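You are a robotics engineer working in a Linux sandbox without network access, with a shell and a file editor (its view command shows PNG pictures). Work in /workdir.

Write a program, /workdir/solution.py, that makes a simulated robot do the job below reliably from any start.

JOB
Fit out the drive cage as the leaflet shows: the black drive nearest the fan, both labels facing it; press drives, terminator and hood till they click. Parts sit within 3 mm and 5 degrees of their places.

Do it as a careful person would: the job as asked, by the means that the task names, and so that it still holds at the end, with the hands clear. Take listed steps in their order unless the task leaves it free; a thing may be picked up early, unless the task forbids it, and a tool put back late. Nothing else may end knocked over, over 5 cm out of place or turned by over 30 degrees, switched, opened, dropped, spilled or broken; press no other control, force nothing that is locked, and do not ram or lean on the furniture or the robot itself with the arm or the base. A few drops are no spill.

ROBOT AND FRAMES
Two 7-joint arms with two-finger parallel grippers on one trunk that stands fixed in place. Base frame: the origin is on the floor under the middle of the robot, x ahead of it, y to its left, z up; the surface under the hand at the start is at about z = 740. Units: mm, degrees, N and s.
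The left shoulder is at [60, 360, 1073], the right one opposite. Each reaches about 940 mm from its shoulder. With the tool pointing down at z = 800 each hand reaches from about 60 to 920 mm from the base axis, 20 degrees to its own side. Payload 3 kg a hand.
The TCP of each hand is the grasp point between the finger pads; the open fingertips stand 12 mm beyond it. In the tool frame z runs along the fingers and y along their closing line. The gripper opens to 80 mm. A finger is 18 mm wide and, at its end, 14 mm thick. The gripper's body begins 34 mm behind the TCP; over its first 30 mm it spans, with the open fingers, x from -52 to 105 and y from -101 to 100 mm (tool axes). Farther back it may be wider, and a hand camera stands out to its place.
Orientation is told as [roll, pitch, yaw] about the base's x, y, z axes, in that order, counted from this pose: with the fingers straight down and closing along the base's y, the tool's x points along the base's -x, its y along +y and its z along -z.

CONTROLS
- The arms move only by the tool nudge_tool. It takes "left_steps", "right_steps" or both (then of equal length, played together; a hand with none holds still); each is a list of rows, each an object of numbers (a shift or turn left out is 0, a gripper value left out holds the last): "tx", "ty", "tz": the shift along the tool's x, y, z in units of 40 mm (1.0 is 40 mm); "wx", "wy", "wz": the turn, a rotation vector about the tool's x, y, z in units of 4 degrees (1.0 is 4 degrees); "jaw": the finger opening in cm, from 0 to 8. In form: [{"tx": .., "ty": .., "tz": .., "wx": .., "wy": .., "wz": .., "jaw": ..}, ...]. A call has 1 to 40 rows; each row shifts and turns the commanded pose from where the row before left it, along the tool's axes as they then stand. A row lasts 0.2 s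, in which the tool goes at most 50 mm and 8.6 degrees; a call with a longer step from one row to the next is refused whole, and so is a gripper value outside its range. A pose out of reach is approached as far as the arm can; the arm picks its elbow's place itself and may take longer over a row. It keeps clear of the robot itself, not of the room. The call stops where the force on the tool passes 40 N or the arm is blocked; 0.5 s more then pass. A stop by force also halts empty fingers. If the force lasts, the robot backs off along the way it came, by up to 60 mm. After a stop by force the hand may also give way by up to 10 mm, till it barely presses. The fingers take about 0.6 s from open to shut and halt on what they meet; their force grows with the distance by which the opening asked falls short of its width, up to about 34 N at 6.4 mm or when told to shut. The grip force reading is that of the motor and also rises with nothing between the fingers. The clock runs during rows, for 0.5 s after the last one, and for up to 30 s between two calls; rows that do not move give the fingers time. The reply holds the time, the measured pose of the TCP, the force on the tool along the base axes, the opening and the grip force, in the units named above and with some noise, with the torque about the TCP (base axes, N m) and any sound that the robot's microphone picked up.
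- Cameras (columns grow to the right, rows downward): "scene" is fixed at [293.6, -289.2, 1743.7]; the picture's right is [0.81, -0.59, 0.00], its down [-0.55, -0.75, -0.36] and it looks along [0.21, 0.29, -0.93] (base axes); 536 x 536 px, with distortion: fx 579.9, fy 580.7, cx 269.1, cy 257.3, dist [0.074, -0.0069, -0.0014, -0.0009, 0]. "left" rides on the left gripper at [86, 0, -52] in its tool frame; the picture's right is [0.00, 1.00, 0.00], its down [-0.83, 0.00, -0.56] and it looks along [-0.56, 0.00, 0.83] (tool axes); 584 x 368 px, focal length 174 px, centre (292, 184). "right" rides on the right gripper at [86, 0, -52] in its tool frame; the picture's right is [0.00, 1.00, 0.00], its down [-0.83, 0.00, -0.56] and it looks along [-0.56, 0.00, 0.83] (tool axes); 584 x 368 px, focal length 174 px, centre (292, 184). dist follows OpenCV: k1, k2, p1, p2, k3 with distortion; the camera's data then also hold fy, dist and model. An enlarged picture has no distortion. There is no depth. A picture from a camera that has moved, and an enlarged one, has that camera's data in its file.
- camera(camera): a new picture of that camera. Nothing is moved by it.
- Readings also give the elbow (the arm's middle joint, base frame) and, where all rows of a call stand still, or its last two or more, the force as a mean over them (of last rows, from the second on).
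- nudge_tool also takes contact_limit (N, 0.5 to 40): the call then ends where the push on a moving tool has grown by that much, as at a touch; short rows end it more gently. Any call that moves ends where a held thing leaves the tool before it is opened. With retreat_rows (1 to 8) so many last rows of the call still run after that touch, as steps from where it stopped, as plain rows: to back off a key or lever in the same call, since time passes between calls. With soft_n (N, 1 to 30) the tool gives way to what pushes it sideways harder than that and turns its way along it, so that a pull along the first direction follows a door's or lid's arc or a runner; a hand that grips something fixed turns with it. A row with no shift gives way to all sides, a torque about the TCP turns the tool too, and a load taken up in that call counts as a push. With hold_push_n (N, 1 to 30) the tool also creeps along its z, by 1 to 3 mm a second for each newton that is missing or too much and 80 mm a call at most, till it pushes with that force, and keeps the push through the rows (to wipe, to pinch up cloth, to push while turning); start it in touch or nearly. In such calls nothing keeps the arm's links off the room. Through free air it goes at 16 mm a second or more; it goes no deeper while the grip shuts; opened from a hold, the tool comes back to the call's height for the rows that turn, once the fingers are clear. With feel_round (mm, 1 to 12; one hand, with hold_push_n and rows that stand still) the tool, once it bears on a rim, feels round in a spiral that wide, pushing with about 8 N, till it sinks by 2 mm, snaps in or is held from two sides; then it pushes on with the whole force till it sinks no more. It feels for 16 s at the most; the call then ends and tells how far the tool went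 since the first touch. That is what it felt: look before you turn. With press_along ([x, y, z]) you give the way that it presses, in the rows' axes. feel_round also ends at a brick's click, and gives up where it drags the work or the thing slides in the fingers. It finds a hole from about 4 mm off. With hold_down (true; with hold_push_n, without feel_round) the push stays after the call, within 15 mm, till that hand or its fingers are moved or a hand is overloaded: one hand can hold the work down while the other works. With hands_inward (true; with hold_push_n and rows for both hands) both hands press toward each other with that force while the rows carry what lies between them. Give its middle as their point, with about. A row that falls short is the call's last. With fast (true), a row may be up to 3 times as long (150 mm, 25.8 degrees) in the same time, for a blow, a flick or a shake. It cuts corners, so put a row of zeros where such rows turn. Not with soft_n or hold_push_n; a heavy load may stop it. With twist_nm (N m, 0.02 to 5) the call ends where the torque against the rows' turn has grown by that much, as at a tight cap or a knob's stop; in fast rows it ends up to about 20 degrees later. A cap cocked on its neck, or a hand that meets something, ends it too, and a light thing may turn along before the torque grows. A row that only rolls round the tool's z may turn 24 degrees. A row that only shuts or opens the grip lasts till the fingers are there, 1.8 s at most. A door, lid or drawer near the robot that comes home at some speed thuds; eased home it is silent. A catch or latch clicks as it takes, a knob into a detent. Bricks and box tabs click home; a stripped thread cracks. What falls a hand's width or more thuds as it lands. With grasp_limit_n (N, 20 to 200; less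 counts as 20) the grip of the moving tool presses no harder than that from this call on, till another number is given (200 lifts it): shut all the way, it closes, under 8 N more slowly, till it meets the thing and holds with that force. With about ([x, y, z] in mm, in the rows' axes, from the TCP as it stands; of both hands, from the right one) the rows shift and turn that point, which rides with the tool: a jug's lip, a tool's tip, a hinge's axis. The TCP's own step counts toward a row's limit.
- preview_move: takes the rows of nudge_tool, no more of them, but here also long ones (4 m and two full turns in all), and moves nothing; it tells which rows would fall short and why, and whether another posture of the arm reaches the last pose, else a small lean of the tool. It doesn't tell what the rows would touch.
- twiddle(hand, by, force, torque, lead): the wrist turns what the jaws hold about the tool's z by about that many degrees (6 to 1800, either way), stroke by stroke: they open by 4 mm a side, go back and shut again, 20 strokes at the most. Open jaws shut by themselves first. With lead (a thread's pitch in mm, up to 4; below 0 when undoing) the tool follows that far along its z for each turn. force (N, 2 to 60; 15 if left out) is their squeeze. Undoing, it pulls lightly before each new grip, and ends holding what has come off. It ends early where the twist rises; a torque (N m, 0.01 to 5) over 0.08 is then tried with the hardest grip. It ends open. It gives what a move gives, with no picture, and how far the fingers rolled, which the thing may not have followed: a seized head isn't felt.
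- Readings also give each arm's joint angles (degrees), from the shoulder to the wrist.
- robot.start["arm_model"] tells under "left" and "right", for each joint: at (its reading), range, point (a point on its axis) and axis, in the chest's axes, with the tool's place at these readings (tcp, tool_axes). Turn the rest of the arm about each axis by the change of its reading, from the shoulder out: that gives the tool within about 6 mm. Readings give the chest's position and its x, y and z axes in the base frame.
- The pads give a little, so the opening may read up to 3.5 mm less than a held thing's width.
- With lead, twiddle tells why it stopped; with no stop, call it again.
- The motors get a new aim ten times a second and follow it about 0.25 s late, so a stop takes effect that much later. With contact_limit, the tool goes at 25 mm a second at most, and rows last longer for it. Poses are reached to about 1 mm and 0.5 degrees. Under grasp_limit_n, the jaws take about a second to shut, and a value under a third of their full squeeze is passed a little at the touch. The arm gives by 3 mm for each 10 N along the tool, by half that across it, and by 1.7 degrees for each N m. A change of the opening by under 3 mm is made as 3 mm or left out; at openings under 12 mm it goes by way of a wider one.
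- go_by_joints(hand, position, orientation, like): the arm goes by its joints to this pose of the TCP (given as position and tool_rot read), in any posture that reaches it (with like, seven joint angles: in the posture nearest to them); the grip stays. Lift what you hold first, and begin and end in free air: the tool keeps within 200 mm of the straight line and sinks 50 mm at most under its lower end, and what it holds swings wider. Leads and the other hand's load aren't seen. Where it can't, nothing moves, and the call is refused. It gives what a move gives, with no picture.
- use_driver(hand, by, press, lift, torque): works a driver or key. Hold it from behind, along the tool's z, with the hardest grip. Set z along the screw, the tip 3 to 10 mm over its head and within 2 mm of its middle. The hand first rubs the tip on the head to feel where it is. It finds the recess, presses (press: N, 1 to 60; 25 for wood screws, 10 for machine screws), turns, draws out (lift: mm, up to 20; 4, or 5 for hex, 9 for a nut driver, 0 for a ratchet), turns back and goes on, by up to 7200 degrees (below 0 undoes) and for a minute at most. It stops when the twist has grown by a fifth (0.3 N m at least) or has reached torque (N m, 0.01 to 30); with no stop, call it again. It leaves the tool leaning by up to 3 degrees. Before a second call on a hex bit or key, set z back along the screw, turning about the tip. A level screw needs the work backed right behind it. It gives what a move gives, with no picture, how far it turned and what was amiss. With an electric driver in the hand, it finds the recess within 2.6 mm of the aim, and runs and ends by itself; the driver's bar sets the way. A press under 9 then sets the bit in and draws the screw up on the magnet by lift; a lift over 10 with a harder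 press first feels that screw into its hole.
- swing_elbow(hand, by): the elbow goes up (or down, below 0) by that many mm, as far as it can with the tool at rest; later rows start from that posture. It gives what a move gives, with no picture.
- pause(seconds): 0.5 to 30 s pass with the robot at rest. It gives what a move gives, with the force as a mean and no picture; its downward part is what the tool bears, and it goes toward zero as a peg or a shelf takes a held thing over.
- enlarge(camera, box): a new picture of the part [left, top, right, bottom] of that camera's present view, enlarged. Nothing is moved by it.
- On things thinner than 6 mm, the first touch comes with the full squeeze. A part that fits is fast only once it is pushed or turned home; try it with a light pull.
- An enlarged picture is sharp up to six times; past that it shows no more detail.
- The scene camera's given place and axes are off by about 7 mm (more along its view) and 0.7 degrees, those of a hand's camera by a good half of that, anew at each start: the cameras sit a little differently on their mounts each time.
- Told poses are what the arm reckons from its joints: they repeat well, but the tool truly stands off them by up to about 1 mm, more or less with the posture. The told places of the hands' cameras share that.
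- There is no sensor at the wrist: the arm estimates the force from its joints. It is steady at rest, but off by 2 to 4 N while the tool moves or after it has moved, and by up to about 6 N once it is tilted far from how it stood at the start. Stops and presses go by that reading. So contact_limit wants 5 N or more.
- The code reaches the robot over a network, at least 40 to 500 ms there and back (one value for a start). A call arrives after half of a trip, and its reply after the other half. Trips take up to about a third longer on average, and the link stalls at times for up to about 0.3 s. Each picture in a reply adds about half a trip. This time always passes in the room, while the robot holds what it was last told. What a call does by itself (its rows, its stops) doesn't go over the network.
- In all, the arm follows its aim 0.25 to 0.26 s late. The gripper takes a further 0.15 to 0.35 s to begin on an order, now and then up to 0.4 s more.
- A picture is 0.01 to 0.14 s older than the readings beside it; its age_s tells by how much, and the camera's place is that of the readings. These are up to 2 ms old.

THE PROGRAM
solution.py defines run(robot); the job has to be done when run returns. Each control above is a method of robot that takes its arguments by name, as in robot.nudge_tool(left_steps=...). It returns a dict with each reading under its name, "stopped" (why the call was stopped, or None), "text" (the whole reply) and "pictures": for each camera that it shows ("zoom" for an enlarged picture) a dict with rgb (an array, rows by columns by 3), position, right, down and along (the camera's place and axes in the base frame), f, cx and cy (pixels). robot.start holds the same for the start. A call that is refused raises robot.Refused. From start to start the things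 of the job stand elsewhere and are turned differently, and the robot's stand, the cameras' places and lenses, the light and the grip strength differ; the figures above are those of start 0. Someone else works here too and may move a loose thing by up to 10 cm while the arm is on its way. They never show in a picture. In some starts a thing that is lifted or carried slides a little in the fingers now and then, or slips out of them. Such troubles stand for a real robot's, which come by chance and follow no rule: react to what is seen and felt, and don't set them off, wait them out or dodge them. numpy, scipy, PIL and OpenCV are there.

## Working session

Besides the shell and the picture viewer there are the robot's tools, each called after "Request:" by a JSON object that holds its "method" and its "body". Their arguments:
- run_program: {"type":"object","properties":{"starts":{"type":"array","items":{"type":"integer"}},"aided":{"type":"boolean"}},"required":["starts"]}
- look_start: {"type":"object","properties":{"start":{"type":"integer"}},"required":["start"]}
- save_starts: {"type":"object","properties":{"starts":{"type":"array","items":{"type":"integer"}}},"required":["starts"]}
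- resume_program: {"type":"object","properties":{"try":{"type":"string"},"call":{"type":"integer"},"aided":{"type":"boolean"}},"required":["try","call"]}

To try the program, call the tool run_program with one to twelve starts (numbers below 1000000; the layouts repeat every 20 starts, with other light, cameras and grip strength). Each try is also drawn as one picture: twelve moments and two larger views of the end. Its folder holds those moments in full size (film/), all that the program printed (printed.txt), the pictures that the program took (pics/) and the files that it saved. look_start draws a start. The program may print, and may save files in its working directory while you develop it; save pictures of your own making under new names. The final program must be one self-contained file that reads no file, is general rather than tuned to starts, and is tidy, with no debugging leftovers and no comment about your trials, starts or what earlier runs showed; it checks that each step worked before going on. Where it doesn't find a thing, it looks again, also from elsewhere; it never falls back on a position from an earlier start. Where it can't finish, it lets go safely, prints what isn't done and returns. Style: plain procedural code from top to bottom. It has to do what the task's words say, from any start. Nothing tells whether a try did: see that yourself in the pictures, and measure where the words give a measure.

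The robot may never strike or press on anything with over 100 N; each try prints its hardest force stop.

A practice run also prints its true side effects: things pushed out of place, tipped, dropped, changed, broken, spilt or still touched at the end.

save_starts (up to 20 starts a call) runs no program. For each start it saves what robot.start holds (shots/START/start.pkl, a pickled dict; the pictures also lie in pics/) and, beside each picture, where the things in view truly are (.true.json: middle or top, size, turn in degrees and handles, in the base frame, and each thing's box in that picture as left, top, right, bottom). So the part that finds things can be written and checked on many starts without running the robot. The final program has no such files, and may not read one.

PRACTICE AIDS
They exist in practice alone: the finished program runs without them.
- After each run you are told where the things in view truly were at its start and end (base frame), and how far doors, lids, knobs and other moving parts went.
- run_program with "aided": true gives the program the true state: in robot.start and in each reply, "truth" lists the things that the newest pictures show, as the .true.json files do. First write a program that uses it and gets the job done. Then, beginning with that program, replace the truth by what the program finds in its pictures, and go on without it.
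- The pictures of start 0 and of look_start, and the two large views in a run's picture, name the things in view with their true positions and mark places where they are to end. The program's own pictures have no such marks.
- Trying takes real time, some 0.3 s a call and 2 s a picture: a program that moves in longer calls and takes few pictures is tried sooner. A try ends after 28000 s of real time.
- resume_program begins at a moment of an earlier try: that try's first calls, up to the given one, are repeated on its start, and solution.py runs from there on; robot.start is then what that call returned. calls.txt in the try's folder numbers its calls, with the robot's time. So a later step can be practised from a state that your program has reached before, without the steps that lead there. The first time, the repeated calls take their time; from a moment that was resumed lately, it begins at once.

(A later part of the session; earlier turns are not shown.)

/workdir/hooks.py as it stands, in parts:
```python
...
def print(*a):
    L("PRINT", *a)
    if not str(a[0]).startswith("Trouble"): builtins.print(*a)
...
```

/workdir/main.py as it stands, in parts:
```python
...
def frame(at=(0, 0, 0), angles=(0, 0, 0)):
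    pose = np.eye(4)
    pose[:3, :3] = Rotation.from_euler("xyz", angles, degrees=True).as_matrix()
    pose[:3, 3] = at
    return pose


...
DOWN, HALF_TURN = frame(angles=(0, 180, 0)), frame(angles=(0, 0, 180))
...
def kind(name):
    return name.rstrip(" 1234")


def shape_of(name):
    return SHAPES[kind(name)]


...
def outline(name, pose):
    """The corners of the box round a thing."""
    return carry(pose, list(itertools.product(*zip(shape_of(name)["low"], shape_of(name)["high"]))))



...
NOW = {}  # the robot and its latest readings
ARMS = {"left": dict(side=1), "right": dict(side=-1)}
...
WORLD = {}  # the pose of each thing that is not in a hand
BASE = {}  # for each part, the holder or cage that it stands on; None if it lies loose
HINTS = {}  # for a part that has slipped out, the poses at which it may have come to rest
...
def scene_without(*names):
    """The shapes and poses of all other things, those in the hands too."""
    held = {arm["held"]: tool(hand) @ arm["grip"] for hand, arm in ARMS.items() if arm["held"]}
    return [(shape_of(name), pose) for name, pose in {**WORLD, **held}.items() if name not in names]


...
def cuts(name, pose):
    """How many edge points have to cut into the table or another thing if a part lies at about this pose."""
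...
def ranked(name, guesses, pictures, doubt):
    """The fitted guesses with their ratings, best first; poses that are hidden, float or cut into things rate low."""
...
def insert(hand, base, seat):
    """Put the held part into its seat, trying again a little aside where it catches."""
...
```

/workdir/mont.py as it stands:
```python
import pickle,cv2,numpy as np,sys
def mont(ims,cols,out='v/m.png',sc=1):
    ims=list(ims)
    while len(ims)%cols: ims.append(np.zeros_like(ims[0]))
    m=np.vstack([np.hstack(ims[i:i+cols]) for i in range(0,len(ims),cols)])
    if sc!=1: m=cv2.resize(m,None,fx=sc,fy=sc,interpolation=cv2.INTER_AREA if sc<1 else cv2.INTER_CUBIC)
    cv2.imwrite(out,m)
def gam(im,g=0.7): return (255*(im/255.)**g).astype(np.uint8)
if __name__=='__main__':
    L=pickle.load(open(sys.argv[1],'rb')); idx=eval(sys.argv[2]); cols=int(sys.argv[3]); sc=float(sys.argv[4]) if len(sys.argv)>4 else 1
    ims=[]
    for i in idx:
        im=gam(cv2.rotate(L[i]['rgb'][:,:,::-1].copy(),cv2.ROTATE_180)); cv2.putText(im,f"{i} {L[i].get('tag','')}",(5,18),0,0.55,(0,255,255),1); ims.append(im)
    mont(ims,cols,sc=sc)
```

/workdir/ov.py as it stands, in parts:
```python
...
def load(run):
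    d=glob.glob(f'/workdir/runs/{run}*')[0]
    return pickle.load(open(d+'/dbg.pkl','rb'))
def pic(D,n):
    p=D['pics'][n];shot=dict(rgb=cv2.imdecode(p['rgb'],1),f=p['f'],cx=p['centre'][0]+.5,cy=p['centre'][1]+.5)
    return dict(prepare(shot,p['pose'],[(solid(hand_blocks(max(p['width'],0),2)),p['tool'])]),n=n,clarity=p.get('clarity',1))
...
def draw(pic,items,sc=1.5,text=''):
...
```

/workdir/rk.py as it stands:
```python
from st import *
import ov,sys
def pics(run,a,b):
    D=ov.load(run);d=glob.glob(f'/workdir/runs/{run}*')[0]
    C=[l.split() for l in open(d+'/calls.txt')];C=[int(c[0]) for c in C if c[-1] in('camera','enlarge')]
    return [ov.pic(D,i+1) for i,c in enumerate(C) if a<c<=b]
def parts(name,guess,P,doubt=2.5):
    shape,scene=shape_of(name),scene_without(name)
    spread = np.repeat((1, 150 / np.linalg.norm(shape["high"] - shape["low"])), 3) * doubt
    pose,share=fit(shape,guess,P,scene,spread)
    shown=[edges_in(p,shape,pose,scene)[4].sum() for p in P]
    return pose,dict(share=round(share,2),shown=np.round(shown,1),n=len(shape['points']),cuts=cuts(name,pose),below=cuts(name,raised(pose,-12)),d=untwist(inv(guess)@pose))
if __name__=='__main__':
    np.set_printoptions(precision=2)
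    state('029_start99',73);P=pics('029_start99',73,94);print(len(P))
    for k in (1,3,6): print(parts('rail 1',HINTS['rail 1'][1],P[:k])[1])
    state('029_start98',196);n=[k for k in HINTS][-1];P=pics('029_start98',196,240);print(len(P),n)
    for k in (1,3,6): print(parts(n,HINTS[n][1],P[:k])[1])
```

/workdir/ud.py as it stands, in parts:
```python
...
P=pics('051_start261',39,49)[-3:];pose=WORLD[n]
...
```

Request:
{"method": "run_program", "body": {"starts": [300,301,302,303,304,305,306,307,308,309,310,311], "aided": true}}

```text
start 300: the program ran to its end; ended at 838 s after 380 calls; force stops 0; side effects: none; picture: runs/059_start300/film.png
truly, at the start (base frame, mm): drive cage middle [627.0, -92.0, 812.0], turned 69.0 degrees; guide rail middle [594.0, 268.0, 823.0], turned 91.0 degrees; guide rail middle [595.0, 216.0, 823.0], turned 91.0 degrees; guide rail middle [596.0, 164.0, 823.0], turned -89.0 degrees; guide rail middle [597.0, 112.0, 823.0], turned -89.0 degrees; fan cassette middle [507.0, 240.0, 801.0], turned -89.0 degrees; dust filter middle [509.0, 136.0, 801.0], turned -89.0 degrees; silver disk drive middle [658.0, -334.0, 828.0], turned -93.0 degrees; black disk drive middle [598.0, -331.0, 828.0], turned -93.0 degrees; terminator middle [528.0, -429.0, 771.0], turned -93.0 degrees; cage hood middle [508.0, -326.0, 777.0], turned -93.0 degrees; drive holder middle [572.0, -359.0, 765.0], turned -93.0 degrees; rail holder middle [558.0, 189.0, 762.0], turned -89.0 degrees; drive cage leaflet middle [898.0, 25.0, 873.0], turned -92.0 degrees
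truly, at the end (base frame, mm): drive cage middle [627.0, -92.0, 812.0], turned 69.0 degrees; guide rail middle [546.0, -143.0, 833.0], turned -111.0 degrees; guide rail middle [630.0, -64.0, 833.0], turned 69.0 degrees; guide rail middle [584.0, -47.0, 833.0], turned 69.0 degrees; guide rail middle [597.0, 112.0, 823.0], turned -89.0 degrees; fan cassette middle [652.0, -128.0, 836.0], turned -111.0 degrees; dust filter middle [669.0, -135.0, 836.0], turned 69.0 degrees; silver disk drive middle [658.0, -334.0, 828.0], turned -93.0 degrees; black disk drive middle [598.0, -331.0, 828.0], turned -93.0 degrees; terminator middle [708.0, -34.0, 775.0], turned 69.0 degrees; cage hood middle [588.0, -103.0, 904.0], turned 69.0 degrees; drive holder middle [572.0, -359.0, 765.0], turned -93.0 degrees
The cage is fitted out.
real s 764 pics 85 clicks 2

start 301: the program ran to its end; ended at 2236 s after 895 calls; force stops 1, the hardest at 40 N; side effects: none; picture: runs/059_start301/film.png
truly, at the start (base frame, mm): drive cage middle [674.0, -81.0, 812.0], turned -91.0 degrees; guide rail middle [714.0, 266.0, 823.0], turned 83.0 degrees; guide rail middle [708.0, 215.0, 823.0], turned 83.0 degrees; guide rail middle [701.0, 163.0, 823.0], turned -97.0 degrees; guide rail middle [695.0, 112.0, 823.0], turned -97.0 degrees; fan cassette middle [623.0, 251.0, 801.0], turned -97.0 degrees; dust filter middle [611.0, 148.0, 801.0], turned -97.0 degrees; silver disk drive middle [742.0, -290.0, 828.0], turned -79.0 degrees; black disk drive middle [683.0, -302.0, 828.0], turned -79.0 degrees; terminator middle [640.0, -415.0, 771.0], turned -79.0 degrees; cage hood middle [557.0, -288.0, 775.0], turned -79.0 degrees; rail holder middle [667.0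, 194.0, 762.0], turned -97.0 degrees; drive holder middle [665.0, -336.0, 765.0], turned -79.0 degrees
truly, at the end (base frame, mm): drive cage middle [674.0, -81.0, 812.0], turned -91.0 degrees; guide rail middle [733.0, -6.0, 833.0], turned 89.0 degrees; guide rail middle [683.0, -5.0, 833.0], turned 89.0 degrees; guide rail middle [681.0, -108.0, 833.0], turned -91.0 degrees; guide rail middle [695.0, 111.0, 823.0], turned -97.0 degrees; fan cassette middle [639.0, -62.0, 872.0], turned -91.0 degrees; dust filter middle [719.0, 396.0, 743.0], turned 163.0 degrees; silver disk drive middle [742.0, -290.0, 828.0], turned -79.0 degrees; black disk drive middle [683.0, -302.0, 828.0], turned -79.0 degrees; terminator middle [618.0, -163.0, 775.0], turned -91.0 degrees; cage hood middle [707.0, -57.0, 904.0], turned -91.0 degrees
The cage is fitted out.
real s 5551 pics 220 clicks 2

start 302: the simulator could not run this start; take another

start 303: the program ran to its end; ended at 1249 s after 532 calls; force stops 0; side effects: none; picture: runs/059_start303/film.png
truly, at the start (base frame, mm): drive cage middle [727.0, 30.0, 812.0], turned 74.0 degrees; guide rail middle [708.0, 368.0, 823.0], turned 90.0 degrees; guide rail middle [708.0, 316.0, 823.0], turned 90.0 degrees; guide rail middle [708.0, 264.0, 823.0], turned -90.0 degrees; guide rail middle [708.0, 212.0, 823.0], turned -90.0 degrees; fan cassette middle [620.0, 342.0, 801.0], turned -90.0 degrees; dust filter middle [620.0, 238.0, 801.0], turned -90.0 degrees; silver disk drive middle [774.0, -200.0, 828.0], turned -85.0 degrees; black disk drive middle [714.0, -206.0, 828.0], turned -85.0 degrees; terminator middle [660.0, -313.0, 771.0], turned -85.0 degrees; cage hood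 middle [625.0, -214.0, 777.0], turned -85.0 degrees; drive holder middle [693.0, -238.0, 765.0], turned -85.0 degrees; rail holder middle [670.0, 290.0, 762.0], turned -90.0 degrees
truly, at the end (base frame, mm): drive cage middle [727.0, 30.0, 812.0], turned 74.0 degrees; guide rail middle [679.0, 71.0, 833.0], turned 74.0 degrees; guide rail middle [727.0, 57.0, 833.0], turned 74.0 degrees; guide rail middle [651.0, -28.0, 833.0], turned -106.0 degrees; guide rail middle [708.0, 212.0, 823.0], turned -90.0 degrees; fan cassette middle [754.0, -4.0, 836.0], turned -106.0 degrees; dust filter middle [773.0, -10.0, 836.0], turned 74.0 degrees; silver disk drive middle [774.0, -200.0, 828.0], turned -85.0 degrees; black disk drive middle [714.0, -206.0, 828.0], turned -85.0 degrees; terminator middle [802.0, 95.0, 775.0], turned -106.0 degrees; cage hood middle [689.0, 14.0, 904.0], turned 74.0 degrees
The cage is fitted out.
real s 1563 pics 130 clicks 2

start 304: the program ran to its end; ended at 1162 s after 471 calls; force stops 1, the hardest at 40 N; side effects: none; picture: runs/059_start304/film.png
truly, at the start (base frame, mm): drive cage middle [574.0, -129.0, 812.0], turned -163.0 degrees; guide rail middle [592.0, 218.0, 823.0], turned 89.0 degrees; guide rail middle [591.0, 166.0, 823.0], turned 89.0 degrees; guide rail middle [590.0, 114.0, 823.0], turned -91.0 degrees; guide rail middle [589.0, 62.0, 823.0], turned -91.0 degrees; fan cassette middle [504.0, 194.0, 801.0], turned -91.0 degrees; dust filter middle [502.0, 90.0, 801.0], turned -91.0 degrees; silver disk drive middle [645.0, -357.0, 828.0], turned -95.0 degrees; black disk drive middle [585.0, -352.0, 828.0], turned -95.0 degrees; terminator middle [513.0, -449.0, 771.0],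 turned -95.0 degrees; cage hood middle [461.0, -342.0, 777.0], turned 13.0 degrees; rail holder middle [553.0, 140.0, 762.0], turned -91.0 degrees; drive holder middle [559.0, -380.0, 765.0], turned -95.0 degrees
truly, at the end (base frame, mm): drive cage middle [574.0, -129.0, 812.0], turned -163.0 degrees; guide rail middle [648.0, -114.0, 833.0], turned 17.0 degrees; guide rail middle [589.0, 59.0, 823.0], turned -92.0 degrees; fan cassette middle [587.0, -88.0, 836.0], turned -163.0 degrees; dust filter middle [527.0, -21.0, 751.0], turned -159.0 degrees; silver disk drive middle [645.0, -357.0, 828.0], turned -95.0 degrees; black disk drive middle [585.0, -352.0, 828.0], turned -95.0 degrees; terminator middle [478.0, -101.0, 775.0], turned 17.0 degrees; cage hood middle [607.0, -152.0, 904.0], turned 17.0 degrees; drive holder middle [559.0, -380.0, 765.0], turned -95.0 degrees
The cage is fitted out.
real s 2216 pics 112 clicks 2

start 305: the program ran to its end; ended at 1549 s after 526 calls; force stops 0; side effects: none; picture: runs/059_start305/film.png
truly, at the start (base frame, mm): drive cage middle [759.0, -144.0, 812.0], turned -12.0 degrees; guide rail middle [753.0, 218.0, 823.0], turned 88.0 degrees; guide rail middle [751.0, 166.0, 823.0], turned 88.0 degrees; guide rail middle [749.0, 114.0, 823.0], turned -92.0 degrees; guide rail middle [747.0, 62.0, 823.0], turned -92.0 degrees; fan cassette middle [664.0, 196.0, 801.0], turned -92.0 degrees; dust filter middle [660.0, 92.0, 801.0], turned -92.0 degrees; silver disk drive middle [806.0, -376.0, 828.0], turned -86.0 degrees; black disk drive middle [747.0, -380.0, 828.0], turned -86.0 degrees; terminator middle [690.0, -487.0, 771.0], turned -86.0 degrees; cage hood middle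 [629.0, -379.0, 777.0], turned 105.0 degrees; rail holder middle [712.0, 142.0, 762.0], turned -92.0 degrees; drive holder middle [725.0, -412.0, 765.0], turned -86.0 degrees
truly, at the end (base frame, mm): drive cage middle [759.0, -144.0, 812.0], turned -12.0 degrees; guide rail middle [686.0, -121.0, 833.0], turned 168.0 degrees; guide rail middle [747.0, 62.0, 823.0], turned -92.0 degrees; fan cassette middle [727.0, -174.0, 836.0], turned -12.0 degrees; dust filter middle [741.0, -122.0, 794.0], turned -12.0 degrees; silver disk drive middle [807.0, -377.0, 828.0], turned -86.0 degrees; black disk drive middle [747.0, -381.0, 828.0], turned -86.0 degrees; terminator middle [829.0, -216.0, 775.0], turned -13.0 degrees; cage hood middle [742.0, -108.0, 904.0], turned 168.0 degrees
The cage is fitted out.
real s 2858 pics 136 clicks 2

start 306: the program ran to its end; ended at 1291 s after 446 calls; force stops 2, the hardest at 40 N; side effects: none; picture: runs/059_start306/film.png
truly, at the start (base frame, mm): drive cage middle [605.0, -65.0, 812.0], turned -7.0 degrees; guide rail middle [594.0, 316.0, 823.0], turned 80.0 degrees; guide rail middle [585.0, 265.0, 823.0], turned 80.0 degrees; guide rail middle [576.0, 213.0, 823.0], turned -100.0 degrees; guide rail middle [566.0, 162.0, 823.0], turned -100.0 degrees; fan cassette middle [503.0, 306.0, 801.0], turned -100.0 degrees; dust filter middle [484.0, 204.0, 801.0], turned -100.0 degrees; silver disk drive middle [635.0, -259.0, 828.0], turned -90.0 degrees; black disk drive middle [575.0, -258.0, 828.0], turned -90.0 degrees; terminator middle [511.0, -360.0, 771.0], turned -90.0 degrees; cage hood middle [485.0, -258.0, 777.0], turned -90.0 degrees; rail holder middle [543.0, 246.0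, 762.0], turned -100.0 degrees; drive holder middle [551.0, -288.0, 765.0], turned -90.0 degrees
truly, at the end (base frame, mm): drive cage middle [605.0, -65.0, 812.0], turned -7.0 degrees; guide rail middle [530.0, -48.0, 833.0], turned 173.0 degrees; guide rail middle [566.0, 162.0, 823.0], turned -100.0 degrees; fan cassette middle [575.0, -97.0, 836.0], turned -7.0 degrees; dust filter middle [656.0, 120.0, 743.0], turned 148.0 degrees; silver disk drive middle [635.0, -259.0, 828.0], turned -90.0 degrees; black disk drive middle [575.0, -258.0, 828.0], turned -90.0 degrees; terminator middle [511.0, -360.0, 771.0], turned -90.0 degrees; cage hood middle [584.0, -30.0, 904.0], turned 173.0 degrees; drive holder middle [551.0, -288.0, 765.0], turned -90.0 degrees
The cage is fitted out.
real s 3654 pics 108 clicks 1

start 307: the program ran to its end; ended at 1284 s after 530 calls; force stops 1, the hardest at 40 N; side effects: none; picture: runs/059_start307/film.png
truly, at the start (base frame, mm): drive cage middle [580.0, -42.0, 812.0], turned -99.0 degrees; guide rail middle [608.0, 318.0, 823.0], turned 90.0 degrees; guide rail middle [608.0, 266.0, 823.0], turned 90.0 degrees; guide rail middle [608.0, 214.0, 823.0], turned -90.0 degrees; guide rail middle [608.0, 162.0, 823.0], turned -90.0 degrees; fan cassette middle [481.0, 262.0, 801.0], turned 102.0 degrees; dust filter middle [520.0, 188.0, 801.0], turned -90.0 degrees; silver disk drive middle [664.0, -272.0, 828.0], turned -85.0 degrees; black disk drive middle [604.0, -277.0, 828.0], turned -85.0 degrees; terminator middle [549.0, -384.0, 771.0], turned -85.0 degrees; cage hood middle [458.0, -262.0, 775.0], turned 175.0 degrees; drive holder middle [582.0, -309.0, 765.0], turned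 -85.0 degrees; rail holder middle [570.0, 240.0, 762.0], turned -90.0 degrees
truly, at the end (base frame, mm): drive cage middle [580.0, -42.0, 812.0], turned -99.0 degrees; guide rail middle [599.0, 33.0, 833.0], turned 81.0 degrees; guide rail middle [598.0, 166.0, 823.0], turned -90.0 degrees; fan cassette middle [549.0, -11.0, 836.0], turned -99.0 degrees; dust filter middle [492.0, 73.0, 748.0], turned 176.0 degrees; silver disk drive middle [664.0, -272.0, 828.0], turned -85.0 degrees; black disk drive middle [604.0, -277.0, 828.0], turned -85.0 degrees; terminator middle [513.0, -116.0, 775.0], turned -99.0 degrees; cage hood middle [615.0, -22.0, 904.0], turned 81.0 degrees; drive holder middle [583.0, -309.0, 765.0], turned -85.0 degrees
The cage is fitted out.
real s 2457 pics 123 clicks 2

start 308: the simulator could not run this start; take another

start 309: the program ran to its end; ended at 1083 s after 445 calls; force stops 0; side effects: none; picture: runs/059_start309/film.png
truly, at the start (base frame, mm): drive cage middle [619.0, 10.0, 812.0], turned 158.0 degrees; guide rail middle [586.0, 368.0, 823.0], turned 95.0 degrees; guide rail middle [591.0, 316.0, 823.0], turned 95.0 degrees; guide rail middle [596.0, 264.0, 823.0], turned -85.0 degrees; guide rail middle [601.0, 213.0, 823.0], turned -85.0 degrees; fan cassette middle [501.0, 334.0, 801.0], turned -85.0 degrees; dust filter middle [511.0, 230.0, 801.0], turned -85.0 degrees; silver disk drive middle [650.0, -221.0, 828.0], turned -86.0 degrees; black disk drive middle [590.0, -225.0, 828.0], turned -86.0 degrees; terminator middle [534.0, -332.0, 771.0], turned -86.0 degrees; cage hood middle [500.0, -245.0, 777.0], turned 95.0 degrees; drive holder middle [568.0, -257.0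, 765.0], turned -86.0 degrees; rail holder middle [556.0, 287.0, 762.0], turned -85.0 degrees
truly, at the end (base frame, mm): drive cage middle [619.0, 10.0, 812.0], turned 158.0 degrees; guide rail middle [601.0, 213.0, 823.0], turned -85.0 degrees; fan cassette middle [655.0, 34.0, 836.0], turned 158.0 degrees; silver disk drive middle [650.0, -221.0, 828.0], turned -86.0 degrees; black disk drive middle [590.0, -225.0, 828.0], turned -86.0 degrees; terminator middle [562.0, 92.0, 774.0], turned 159.0 degrees; cage hood middle [630.0, -29.0, 904.0], turned 158.0 degrees; drive holder middle [568.0, -257.0, 765.0], turned -86.0 degrees
The cage is fitted out.
real s 1506 pics 106 clicks 2

start 310: the program ran to its end; ended at 1234 s after 529 calls; force stops 0; side effects: none; picture: runs/059_start310/film.png
truly, at the start (base frame, mm): drive cage middle [621.0, 80.0, 812.0], turned -101.0 degrees; guide rail middle [630.0, 420.0, 823.0], turned 97.0 degrees; guide rail middle [636.0, 369.0, 823.0], turned 97.0 degrees; guide rail middle [642.0, 317.0, 823.0], turned -83.0 degrees; guide rail middle [648.0, 265.0, 823.0], turned -83.0 degrees; fan cassette middle [545.0, 384.0, 801.0], turned -83.0 degrees; dust filter middle [557.0, 281.0, 801.0], turned -83.0 degrees; silver disk drive middle [718.0, -146.0, 828.0], turned -85.0 degrees; black disk drive middle [658.0, -151.0, 828.0], turned -85.0 degrees; terminator middle [603.0, -258.0, 771.0], turned -85.0 degrees; cage hood middle [528.0, -116.0, 775.0], turned -175.0 degrees; drive holder middle [636.0, -183.0, 765.0], turned -85.0 degrees; rail holder middle [601.0, 339.0, 762.0], turned -83.0 degrees
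truly, at the end (base frame, mm): drive cage middle [621.0, 80.0, 812.0], turned -101.0 degrees; guide rail middle [642.0, 154.0, 833.0], turned 79.0 degrees; guide rail middle [691.0, 144.0, 833.0], turned 79.0 degrees; guide rail middle [622.0, 53.0, 833.0], turned -101.0 degrees; guide rail middle [648.0, 266.0, 823.0], turned -83.0 degrees; fan cassette middle [591.0, 112.0, 836.0], turned 79.0 degrees; dust filter middle [571.0, 115.0, 836.0], turned -101.0 degrees; silver disk drive middle [718.0, -146.0, 828.0], turned -85.0 degrees; black disk drive middle [658.0, -151.0, 828.0], turned -85.0 degrees; terminator middle [551.0, 9.0, 775.0], turned -101.0 degrees; cage hood middle [657.0, 99.0, 904.0], turned 79.0 degrees; drive holder middle [636.0, -183.0, 765.0], turned -85.0 degrees
The cage is fitted out.
real s 1903 pics 132 clicks 2

start 311: the program ran to its end; ended at 1002 s after 426 calls; force stops 0; side effects: none; picture: runs/059_start311/film.png
truly, at the start (base frame, mm): drive cage middle [682.0, -85.0, 812.0], turned 8.0 degrees; guide rail middle [653.0, 220.0, 823.0], turned 86.0 degrees; guide rail middle [649.0, 168.0, 823.0], turned 86.0 degrees; guide rail middle [646.0, 116.0, 823.0], turned -94.0 degrees; guide rail middle [642.0, 64.0, 823.0], turned -94.0 degrees; fan cassette middle [563.0, 200.0, 801.0], turned -94.0 degrees; dust filter middle [556.0, 96.0, 801.0], turned -94.0 degrees; silver disk drive middle [685.0, -320.0, 828.0], turned -93.0 degrees; black disk drive middle [625.0, -317.0, 828.0], turned -93.0 degrees; terminator middle [556.0, -416.0, 771.0], turned -93.0 degrees; cage hood middle [535.0, -313.0, 777.0], turned -93.0 degrees; rail holder middle [609.0, 145.0, 762.0], turned -94.0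 degrees; drive holder middle [599.0, -346.0, 765.0], turned -93.0 degrees
truly, at the end (base frame, mm): drive cage middle [682.0, -85.0, 812.0], turned 8.0 degrees; guide rail middle [700.0, -25.0, 833.0], turned 8.0 degrees; guide rail middle [605.0, -88.0, 833.0], turned -172.0 degrees; guide rail middle [639.0, 74.0, 823.0], turned -96.0 degrees; guide rail middle [637.0, 63.0, 823.0], turned -96.0 degrees; fan cassette middle [662.0, -124.0, 836.0], turned 8.0 degrees; dust filter middle [664.0, -143.0, 836.0], turned -172.0 degrees; silver disk drive middle [685.0, -320.0, 828.0], turned -93.0 degrees; black disk drive middle [625.0, -317.0, 828.0], turned -93.0 degrees; terminator middle [836.0, -94.0, 748.0], turned 93.0 degrees; cage hood middle [653.0, -57.0, 904.0], turned 8.0 degrees; drive holder middle [600.0, -346.0, 765.0], turned -93.0 degrees
The cage is fitted out.
real s 2416 pics 111 clicks 1
```

```bash
cd /workdir && rm DROPS ONLY; for d in runs/059_start3*; do [ -f $d/log.txt ] || continue; echo "== $d $(grep DROPS $d/log.txt | cut -c12-)  $(grep GIVEUP $d/log.txt | cut -c12- | tr '\n' ' ') last: $(tail -1 $d/log.txt | cut -c1-60)"; grep "PRINT Trouble" $d/log.txt | sed 's/.*Trouble: //' | cut -c1-70 | uniq -c | sed 's/  */ /g' | tr '\n' ';' | cut -c1-700; echo; done
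```

```text
== runs/059_start300  DROPS {'hood', 'fan', 'rail 3'}   last: [380   838] PRINT real s 764 pics 85 clicks 2
 1 the rail 3 slipped out of the fingers.; 1 the fan slipped out of the fingers.; 1 the hood slipped out of the fingers.;

== runs/059_start301  DROPS {'rail 2', 'hood', 'fan'}   GIVEUP fan  GIVEUP filter  last: [895  2236] PRINT real s 5551 pics 220 clicks 2
 1 the rail 2 slipped out of the fingers.; 1 the fan slipped out of the fingers.; 4 the fan was not found.; 1 the filter does not go home.; 1 the filter slipped out of the fingers.; 1 the filter does not go home.; 2 the filter lay where no hand could take it.; 1 the hood slipped out of the fingers.;

== runs/059_start302  DROPS {'terminator', 'fan', 'rail 2'}   GIVEUP rail 2  GIVEUP rail 3  GIVEUP terminator  last: [332   746]   next_leg -> ('', 'right', 'cost', 0.0, 'w', 12
 1 the rail 2 slipped out of the fingers.; 1 the rail 2 was not found.; 2 the fingers missed the rail 3.; 2 the rail 2 was not found.; 2 the fingers missed the rail 3.; 1 the rail 2 was not found.; 1 the rail 3 is not where it was.; 1 the fan slipped out of the fingers.; 5 no arm can bring the terminator to its place.;

== runs/059_start303  DROPS {'rail 1', 'fan', 'terminator'}   last: [532  1249] PRINT real s 1563 pics 130 clicks 2
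 1 the rail 1 slipped out of the fingers.; 1 the rail 1 was not found.; 1 the rail 3 is not where it was.; 1 the fan slipped out of the fingers.; 1 the terminator slipped out of the fingers.; 1 the hood slipped out of the fingers.;

== runs/059_start304  DROPS {'terminator', 'rail 3', 'filter'}   GIVEUP filter  last: [471  1162] PRINT real s 2216 pics 112 clicks 2
 1 the rail 3 slipped out of the fingers.; 1 the filter slipped out of the fingers.; 4 the filter lay where no hand could take it.; 1 the terminator slipped out of the fingers.;

== runs/059_start305  DROPS {'hood', 'filter', 'rail 2'}   GIVEUP filter  last: [526  1548] PRINT real s 2858 pics 136 clicks 2
 1 the rail 2 slipped out of the fingers.; 1 the filter slipped out of the fingers.; 4 no arm can bring the filter to its place.; 1 the hood slipped out of the fingers.;

== runs/059_start306  DROPS {'filter', 'hood', 'rail 3'}   GIVEUP filter  GIVEUP terminator  last: [446  1291] PRINT real s 3654 pics 108 clicks 1
 1 the rail 3 slipped out of the fingers.; 1 the filter slipped out of the fingers.; 4 the filter lay where no hand could take it.; 5 no arm can bring the terminator to its place.; 1 the hood slipped out of the fingers.;

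== runs/059_start307  DROPS {'rail 1', 'terminator', 'filter'}   GIVEUP filter  last: [530  1284] PRINT real s 2457 pics 123 clicks 2
 1 the rail 1 slipped out of the fingers.; 1 the rail 1 does not show in the hand.; 1 the rail holder has moved.; 1 the filter slipped out of the fingers.; 4 the filter lay where no hand could take it.; 1 the terminator slipped out of the fingers.;

== runs/059_start308  DROPS {'rail 1', 'fan', 'terminator'}   GIVEUP terminator  last: [262   552]   next_leg -> ('', 'right', 'cost', 1.0, 'w', 57
 1 the rail 1 slipped out of the fingers.; 1 the fan slipped out of the fingers.; 5 no arm can bring the terminator to its place.;

== runs/059_start309  DROPS {'rail 1', 'fan', 'hood'}   last: [445  1083] PRINT real s 1506 pics 106 clicks 2
 1 the rail 1 slipped out of the fingers.; 1 the fan slipped out of the fingers.; 1 the hood is not where it was.; 1 the hood slipped out of the fingers.;

== runs/059_start310  DROPS {'fan', 'rail 1', 'hood'}   last: [529  1234] PRINT real s 1903 pics 132 clicks 2
 1 the rail 1 slipped out of the fingers.; 1 the fan slipped out of the fingers.; 1 the hood slipped out of the fingers.;

== runs/059_start311  DROPS {'filter', 'rail 3', 'terminator'}   GIVEUP rail 3  GIVEUP terminator  last: [426  1002] PRINT real s 2416 pics 111 clicks 1
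 1 the rail 3 slipped out of the fingers.; 4 the rail 3 was not found.; 1 the filter slipped out of the fingers.; 1 the terminator slipped out of the fingers.; 4 no arm can bring the terminator to its place.;
```

```bash
cd /workdir && g(){ grep -A$3 "$2" runs/$1/log.txt | grep -v "fit#\|bear\|jaws\|TOUCH\|way_up\|PRINT\|TROUBLE in ins" | sed 's/array//g; s/  */ /g' | cut -c1-${4:-230}; }; g 059_start311 "rail 3 slipped out of the fingers\." 24 | head -16; echo; g 059_start302 "rail 2 slipped out of the fingers\." 60 | head -22
```

```text
[107 184] install =========== rail 3
[107 184] seek rail 3
[111 187] ranked -> (11, [(0.1, 'err [-37.3 108.84 -0.43] tilt 5/5 at [607.'), (0.1, 'err [-39.03 76.19 -4.12] tilt 2/5 at [605.'), (0.1, 'err [-43.13 41.37 -3.46] tilt 1/5 at [601.'), (0.1, 'err [-34.5 76.81 -2.9 ] tilt 2/5 at [6
[119 200] ranked -> (21, [(0.1, 'err [ 0.23 39.78 -3.42] tilt 2/5 at [644. 11'), (0.09, 'err [-10.51 -44.84 -8.18] tilt 5/1 at [631.'), (0.05, 'err [-40.16 26.62 -0.28] tilt 12/5 at [604'), (0.05, 'err [-33.69 66.98 -0.6 ] tilt 3/
[132 233] ranked -> (20, [(0.21, 'err [ 56.82 95.63 -56.48] tilt 89/5 at [701'), (0.08, 'err [ 3.72 45.73 -20.56] tilt 2/0 at [704.'), (0.08, 'err [-18.76 30.66 -3.71] tilt 2/5 at [625.'), (0.07, 'err [-40.12 350.95 96.15] tilt 10
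[132 233] TROUBLE in seek the rail 3 was not found
[132 233] install =========== rail 3
[132 233] seek rail 3
[136 252] ranked -> (11, [(0.18, 'err [-18.18 18.11 -3.96] tilt 3/5 at [626.'), (0.11, 'err [-33.41 111.85 -2.42] tilt 4/5 at [611.'), (0.11, 'err [-38.27 73.96 -2.84] tilt 4/5 at [606.'), (0.09, 'err [-42.87 40.79 -3.74] tilt 1/5
[144 265] ranked -> (20, [(0.12, 'err [-33.97 9.74 -2.65] tilt 4/1 at [608.'), (0.12, 'err [-11.04 -44.99 -8.47] tilt 5/1 at [631.'), (0.1, 'err [ 0.46 40.31 -0.24] tilt 2/5 at [644. 11'), (0.06, 'err [-34.54 60.65 -2.19] tilt 3/5
[155 293] ranked -> (20, [(0.14, 'err [-39.48 351.4 93.47] tilt 102/5 at [60'), (0.08, 'err [ 3.35 45.7 -20.5 ] tilt 2/0 at [703.'), (0.07, 'err [ 0.82 40.57 1.58] tilt 2/5 at [645. 11'), (0.06, 'err [5.48 2.5 0.57] tilt 7/5 at [6
[155 293] TROUBLE in seek the rail 3 was not found
[155 293] install =========== rail 3
[155 293] seek rail 3
[159 310] ranked -> (11, [(0.1, 'err [-35.69 77.42 -1.41] tilt 2/5 at [608.'), (0.1, 'err [-43.15 41.3 -3.89] tilt 1/5 at [601.'), (0.09, 'err [-37.37 108.99 -0.52] tilt 5/5 at [607.'), (0.09, 'err [-41.05 77.3 -3.7 ] tilt 3/5 at 
[167 323] ranked -> (20, [(0.08, 'err [-10.5 -46.26 -11.14] tilt 6/1 at [632.'), (0.07, 'err [ 0.25 39.9 -0.74] tilt 2/5 at [644. 11'), (0.05, 'err [-32.11 64.8 -2.65] tilt 3/5 at [612.'), (0.05, 'err [-33.97 65.43 -0.28] tilt 4/5

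[ 98 178] install =========== rail 2
[103 186] seated -> False
[103 186] seek rail 2
[105 188] ranked -> (11, [(0.16, 'err [139.35 -69.62 -20.75] tilt 8/0 at [881.'), (0.15, 'err [113.49 -39.12 -17.03] tilt 6/0 at [855.'), (0.12, 'err [-122.95 -86.35 -15.97] tilt 2/0 at [ '), (0.1, 'err [-37.36 15.56 -1.62] tilt 6
[111 201] ranked -> (19, [(0.1, 'err [-134.09 -58.22 -13.61] tilt 6/0 at [6'), (0.1, 'err [-115.45 -141.6 -15.25] tilt 5/0 at [ '), (0.09, 'err [-137.8 -58.86 -13.83] tilt 4/0 at [6'), (0.09, 'err [-115.55 -147.54 -12.73] tilt 4/0
[120 231] ranked -> (20, [(0.43, 'err [1.41 3.23 6.5 ] tilt 13/12 at [703. 97'), (0.15, 'err [ 2.2 5.09 -8.5 ] tilt 14/12 at [704. '), (0.07, 'err [-110.67 -85.13 -0.22] tilt 2/0 at [5'), (0.07, 'err [-110.31 -87.55 -3.31] tilt 3/
[131 261] ranked -> (3, [(0.29, 'err [5.06 4.12 2.86] tilt 15/12 at [707. 98'), (0.12, 'err [ 5.39 5.58 -6.83] tilt 12/12 at [707. '), (0.01, 'err [ -2.63 -11.19 1.6 ] tilt 16/2 at [705')])
[131 261] ranked -> (6, [(0.29, 'err [5.1 4.12 2.86] tilt 15/12 at [707. 98'), (0.27, 'err [1.76 1.43 1.06] tilt 166/12 at [704. 9'), (0.26, 'err [4.51 1.7 0.99] tilt 14/12 at [707. 96'), (0.17, 'err [4.36 3.8 0.27] tilt 165/12 at
[131 261] inspect -> False
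[131 261] TROUBLE in seek the rail 2 was not found
[131 261] install =========== rail 3
[131 261] next_leg -> ('', 'right', 'cost', 2.6, 'w', 4, 'skew', ([-0., -0., -0.]), 'lean', [20, 20], 'to', 'cage', ([ 51.1, -25. , 20. , 0. , 0. , 180. ]), 'tool on part', ([ -2. , 0. , 143.35, 0. , -20. , -90. ]))
[144 293] TROUBLE in pick the fingers missed the rail 3
[144 293] install =========== rail 3
[144 293] next_leg -> ('', 'right', 'cost', 3.0, 'w', 4, 'skew', ([ 0., -0., 0.]), 'lean', [24, 25], 'to', 'cage', ([ 51.1, -25. , 20. , 0. , 0. , 180. ]), 'tool on part', ([ -2. , 0. , 143.68, 0. , -25. , -90. ]))
[157 314] TROUBLE in pick the fingers missed the rail 3
[157 314] install =========== rail 2
[164 323] seated -> False
[164 323] seek rail 2
[168 333] ranked -> (11, [(0.14, 'err [137.92 -72.79 -19.71] tilt 6/0 at [880.'), (0.13, 'err [-122.95 -82.97 -15.34] tilt 3/0 at [ '), (0.12, 'err [-123.16 -88.51 -15.15] tilt 7/0 at [ '), (0.12, 'err [111.78 -43.36 -16.35] tilt 
[172 343] ranked -> (17, [(0.15, 'err [-133.62 -91.72 -71.68] tilt 90/0 at ['), (0.08, 'err [-132.19 -76.94 -15.22] tilt 5/0 at [6'), (0.07, 'err [-114.06 -150.99 -16.99] tilt 8/0 at [ '), (0.06, 'err [-138.31 -60.36 -16.99] tilt 
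[182 372] ranked -> (19, [(0.24, 'err [-57.04 270.75 119.85] tilt 47/2 at [652'), (0.08, 'err [-111.23 -88.08 -0.37] tilt 2/0 at [5'), (0.06, 'err [-111.04 -90.43 -4.68] tilt 4/0 at [5'), (0.03, 'err [ 4. 41.79 -0.9 ] tilt 5/2 at 
```

```bash
cd /workdir && cat ud.py | head -30; cat > rr.py <<'E'
from ov import *
import main
def state(run,k):
    S=pickle.load(open(glob.glob(f'/workdir/runs/{run}*')[0]+f'/state_{k}.pkl','rb'))
    for key in ("WORLD","BASE","HINTS"): getattr(main,key).clear(); getattr(main,key).update(S[key])
    NOW.update(S['keep'])
    for h in ARMS: ARMS[h].update(S['ARMS'][h])
def pics_between(run,D,a,b):
    d=glob.glob(f'/workdir/runs/{run}*')[0]
    C=[l.split() for l in open(d+'/calls.txt')];C=[int(c[0]) for c in C if c[-1] in('camera','enlarge')]
    return [pic(D,i+1) for i,c in enumerate(C) if a<c<=b]
def st(p): return np.r_[p[:3,3],Rotation.from_matrix(p[:3,:3]).as_euler('xyz',degrees=True)].round(1)
E
python3 - <<'E'
import sys; sys.path.insert(0,'/workdir')
from rr import *
np.set_printoptions(suppress=True,linewidth=200)
D=load('059_start311'); state('059_start311',107); P=pics_between('059_start311',D,107,132)
print([st(h) for h in HINTS['rail 3']], st(WORLD['rail 3']), st(WORLD['rail 4']))
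print([t for t in D['pics'][P[0]['n']]['truth'] if t['name']=='guide rail'])
mont([draw(p,[],.75,str(p['n'])) for p in P],3)
E
```

```text
from rk import *
S=pickle.load(open('/workdir/runs/051_start261/state_49.pkl','rb'));setup(1)
for k in('ARMS','WORLD','BASE','HINTS'): globals()[k].clear();globals()[k].update(S[k])
NOW.update(S['keep']);n='terminator'
P=pics('051_start261',39,49)[-3:];pose=WORLD[n]
for p,r in ranked(n,[pose@t for t in lookalikes(shape_of(n))],P,2.5): print(round(r,2),outline(n,p).mean(0),p[2,:3],round(carry(p,shape_of(n)['points'])[:,2].min(),1))
ov.mont([ov.draw(p,[],1) for p in P],3)
[array([621. ,  32.7, 740. ,   0. ,   0. ,  43.4]), array([598.4, -38.3, 760.3,  -0. ,  -0.1,   7.5])] [645.6 116.5 749.6   0.   -0.   86.1] [642.1  65.  749.6   0.    0.   85.3]
[{'name': 'guide rail', 'centre': [700.0, -25.0, 833.0], 'size': [8.0, 33.0, 146.0], 'yaw': 8.0, 'tilt': 0, 'foot_top_z': [760.0, 906.0]}, {'name': 'guide rail', 'centre': [605.0, -88.0, 833.0], 'size': [8.0, 33.0, 146.0], 'yaw': -172.0, 'tilt': 0, 'foot_top_z': [760.0, 906.0]}, {'name': 'guide rail', 'centre': [644.0, 74.0, 823.0], 'size': [8.0, 33.0, 146.0], 'yaw': -94.0, 'tilt': 5, 'foot_top_z': [750.0, 896.0]}, {'name': 'guide rail', 'centre': [642.0, 63.0, 823.0], 'size': [8.0, 33.0, 146.0], 'yaw': -94.0, 'tilt': 1, 'foot_top_z': [750.0, 896.0]}]
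```

View /workdir/v/m.png

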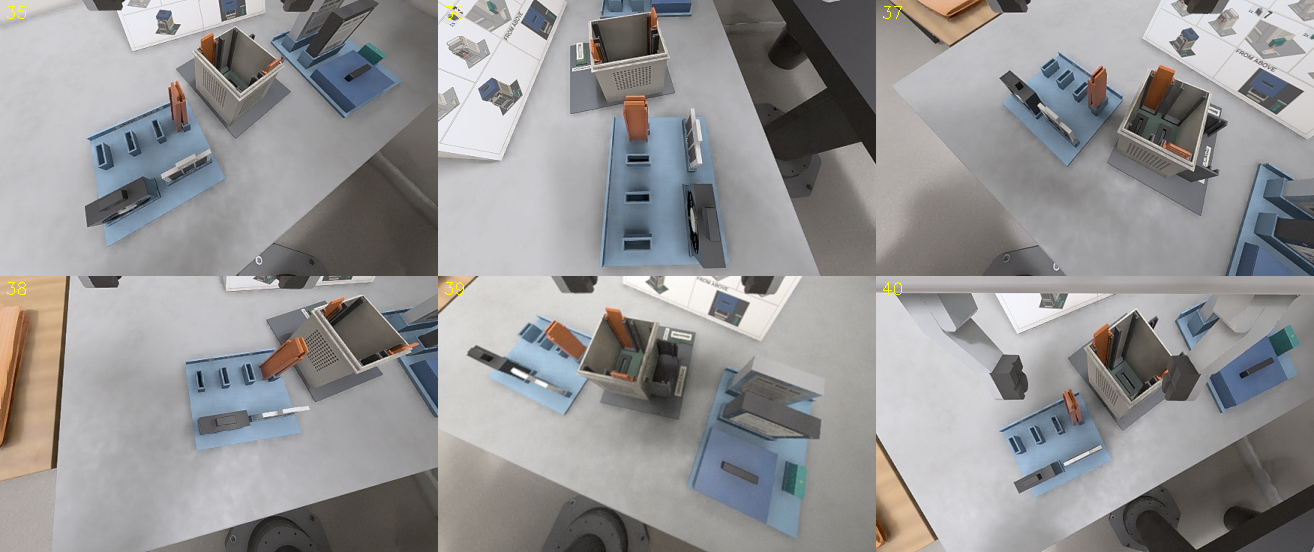

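```bash
cd /workdir && OMP_NUM_THREADS=1 python3 - <<'E'
import sys,time; sys.path.insert(0,'/workdir')
from rr import *
np.set_printoptions(suppress=True,linewidth=200,precision=2)
def beside(name):
    twins=[WORLD[o] for o in WORLD if o!=name and kind(o)==kind(name) and BASE[o]!='cage']
    return [t@frame((s*15,0,0),(0,-4*s,0))@turn for t in twins for s in (-1,1) for turn in (np.eye(4),HALF_TURN)]
for run,k,a,b,n in(('059_start311',107,107,132,'rail 3'),('059_start302',98,103,120,'rail 2')):
    D=load(run); state(run,k); P=pics_between(run,D,a,b)
    print([(t['centre'],t['yaw'],t['tilt']) for t in D['pics'][P[0]['n']]['truth'] if t['name']=='guide rail'])
    for m in (1,3,6):
        t=time.time();R=ranked(n,beside(n),P[:m],4.5)
        print(m,round(time.time()-t,1),[(round(r,2),outline(n,p).mean(0).round(),st(p)[3:].round(),int(cuts(n,p))) for p,r in R[:3]])
P=pics_between(run,D,120,131)
R=ranked(n,beside(n)+[p for p,r in R[:2]],P,4)
print([(round(r,2),outline(n,p).mean(0).round(),st(p)[3:].round(),int(cuts(n,p))) for p,r in R[:4]])
mont([draw(p,[(shape_of(n),R[0][0],scene_without(n))],.75,str(p['n'])) for p in P],3)
E
```

```text
[([700.0, -25.0, 833.0], 8.0, 0), ([605.0, -88.0, 833.0], -172.0, 0), ([644.0, 74.0, 823.0], -94.0, 5), ([642.0, 63.0, 823.0], -94.0, 1)]
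1 0.2 [(np.float64(0.57), array([643.,  75., 824.]), array([-1., -5., 85.]), 0), (np.float64(0.52), array([645.,  62., 823.]), array([-4., -0., 86.]), 362), (np.float64(0.44), array([643.,  74., 825.]), array([  1.,   3., -97.]), 0)]
3 0.5 [(np.float64(0.56), array([644.,  74., 822.]), array([-0., -5., 86.]), 11), (np.float64(0.45), array([642.,  64., 820.]), array([ 0., -1., 86.]), 362), (np.float64(0.36), array([644.,  69., 822.]), array([  1.,   6., -91.]), 115)]
6 0.8 [(np.float64(0.55), array([644.,  74., 822.]), array([ 0., -5., 86.]), 13), (np.float64(0.43), array([644.,  65., 820.]), array([-1., -2., 90.]), 362), (np.float64(0.41), array([644.,  74., 818.]), array([ -0.,   7., -96.]), 38)]Traceback (most recent call last):
  File "<stdin>", line 8, in <module>
  File "/workdir/ov.py", line 7, in load
    return pickle.load(open(d+'/dbg.pkl','rb'))
                       ~~~~^^^^^^^^^^^^^^^^^^^
FileNotFoundError: [Errno 2] No such file or directory: '/workdir/runs/059_start302/dbg.pkl'
```

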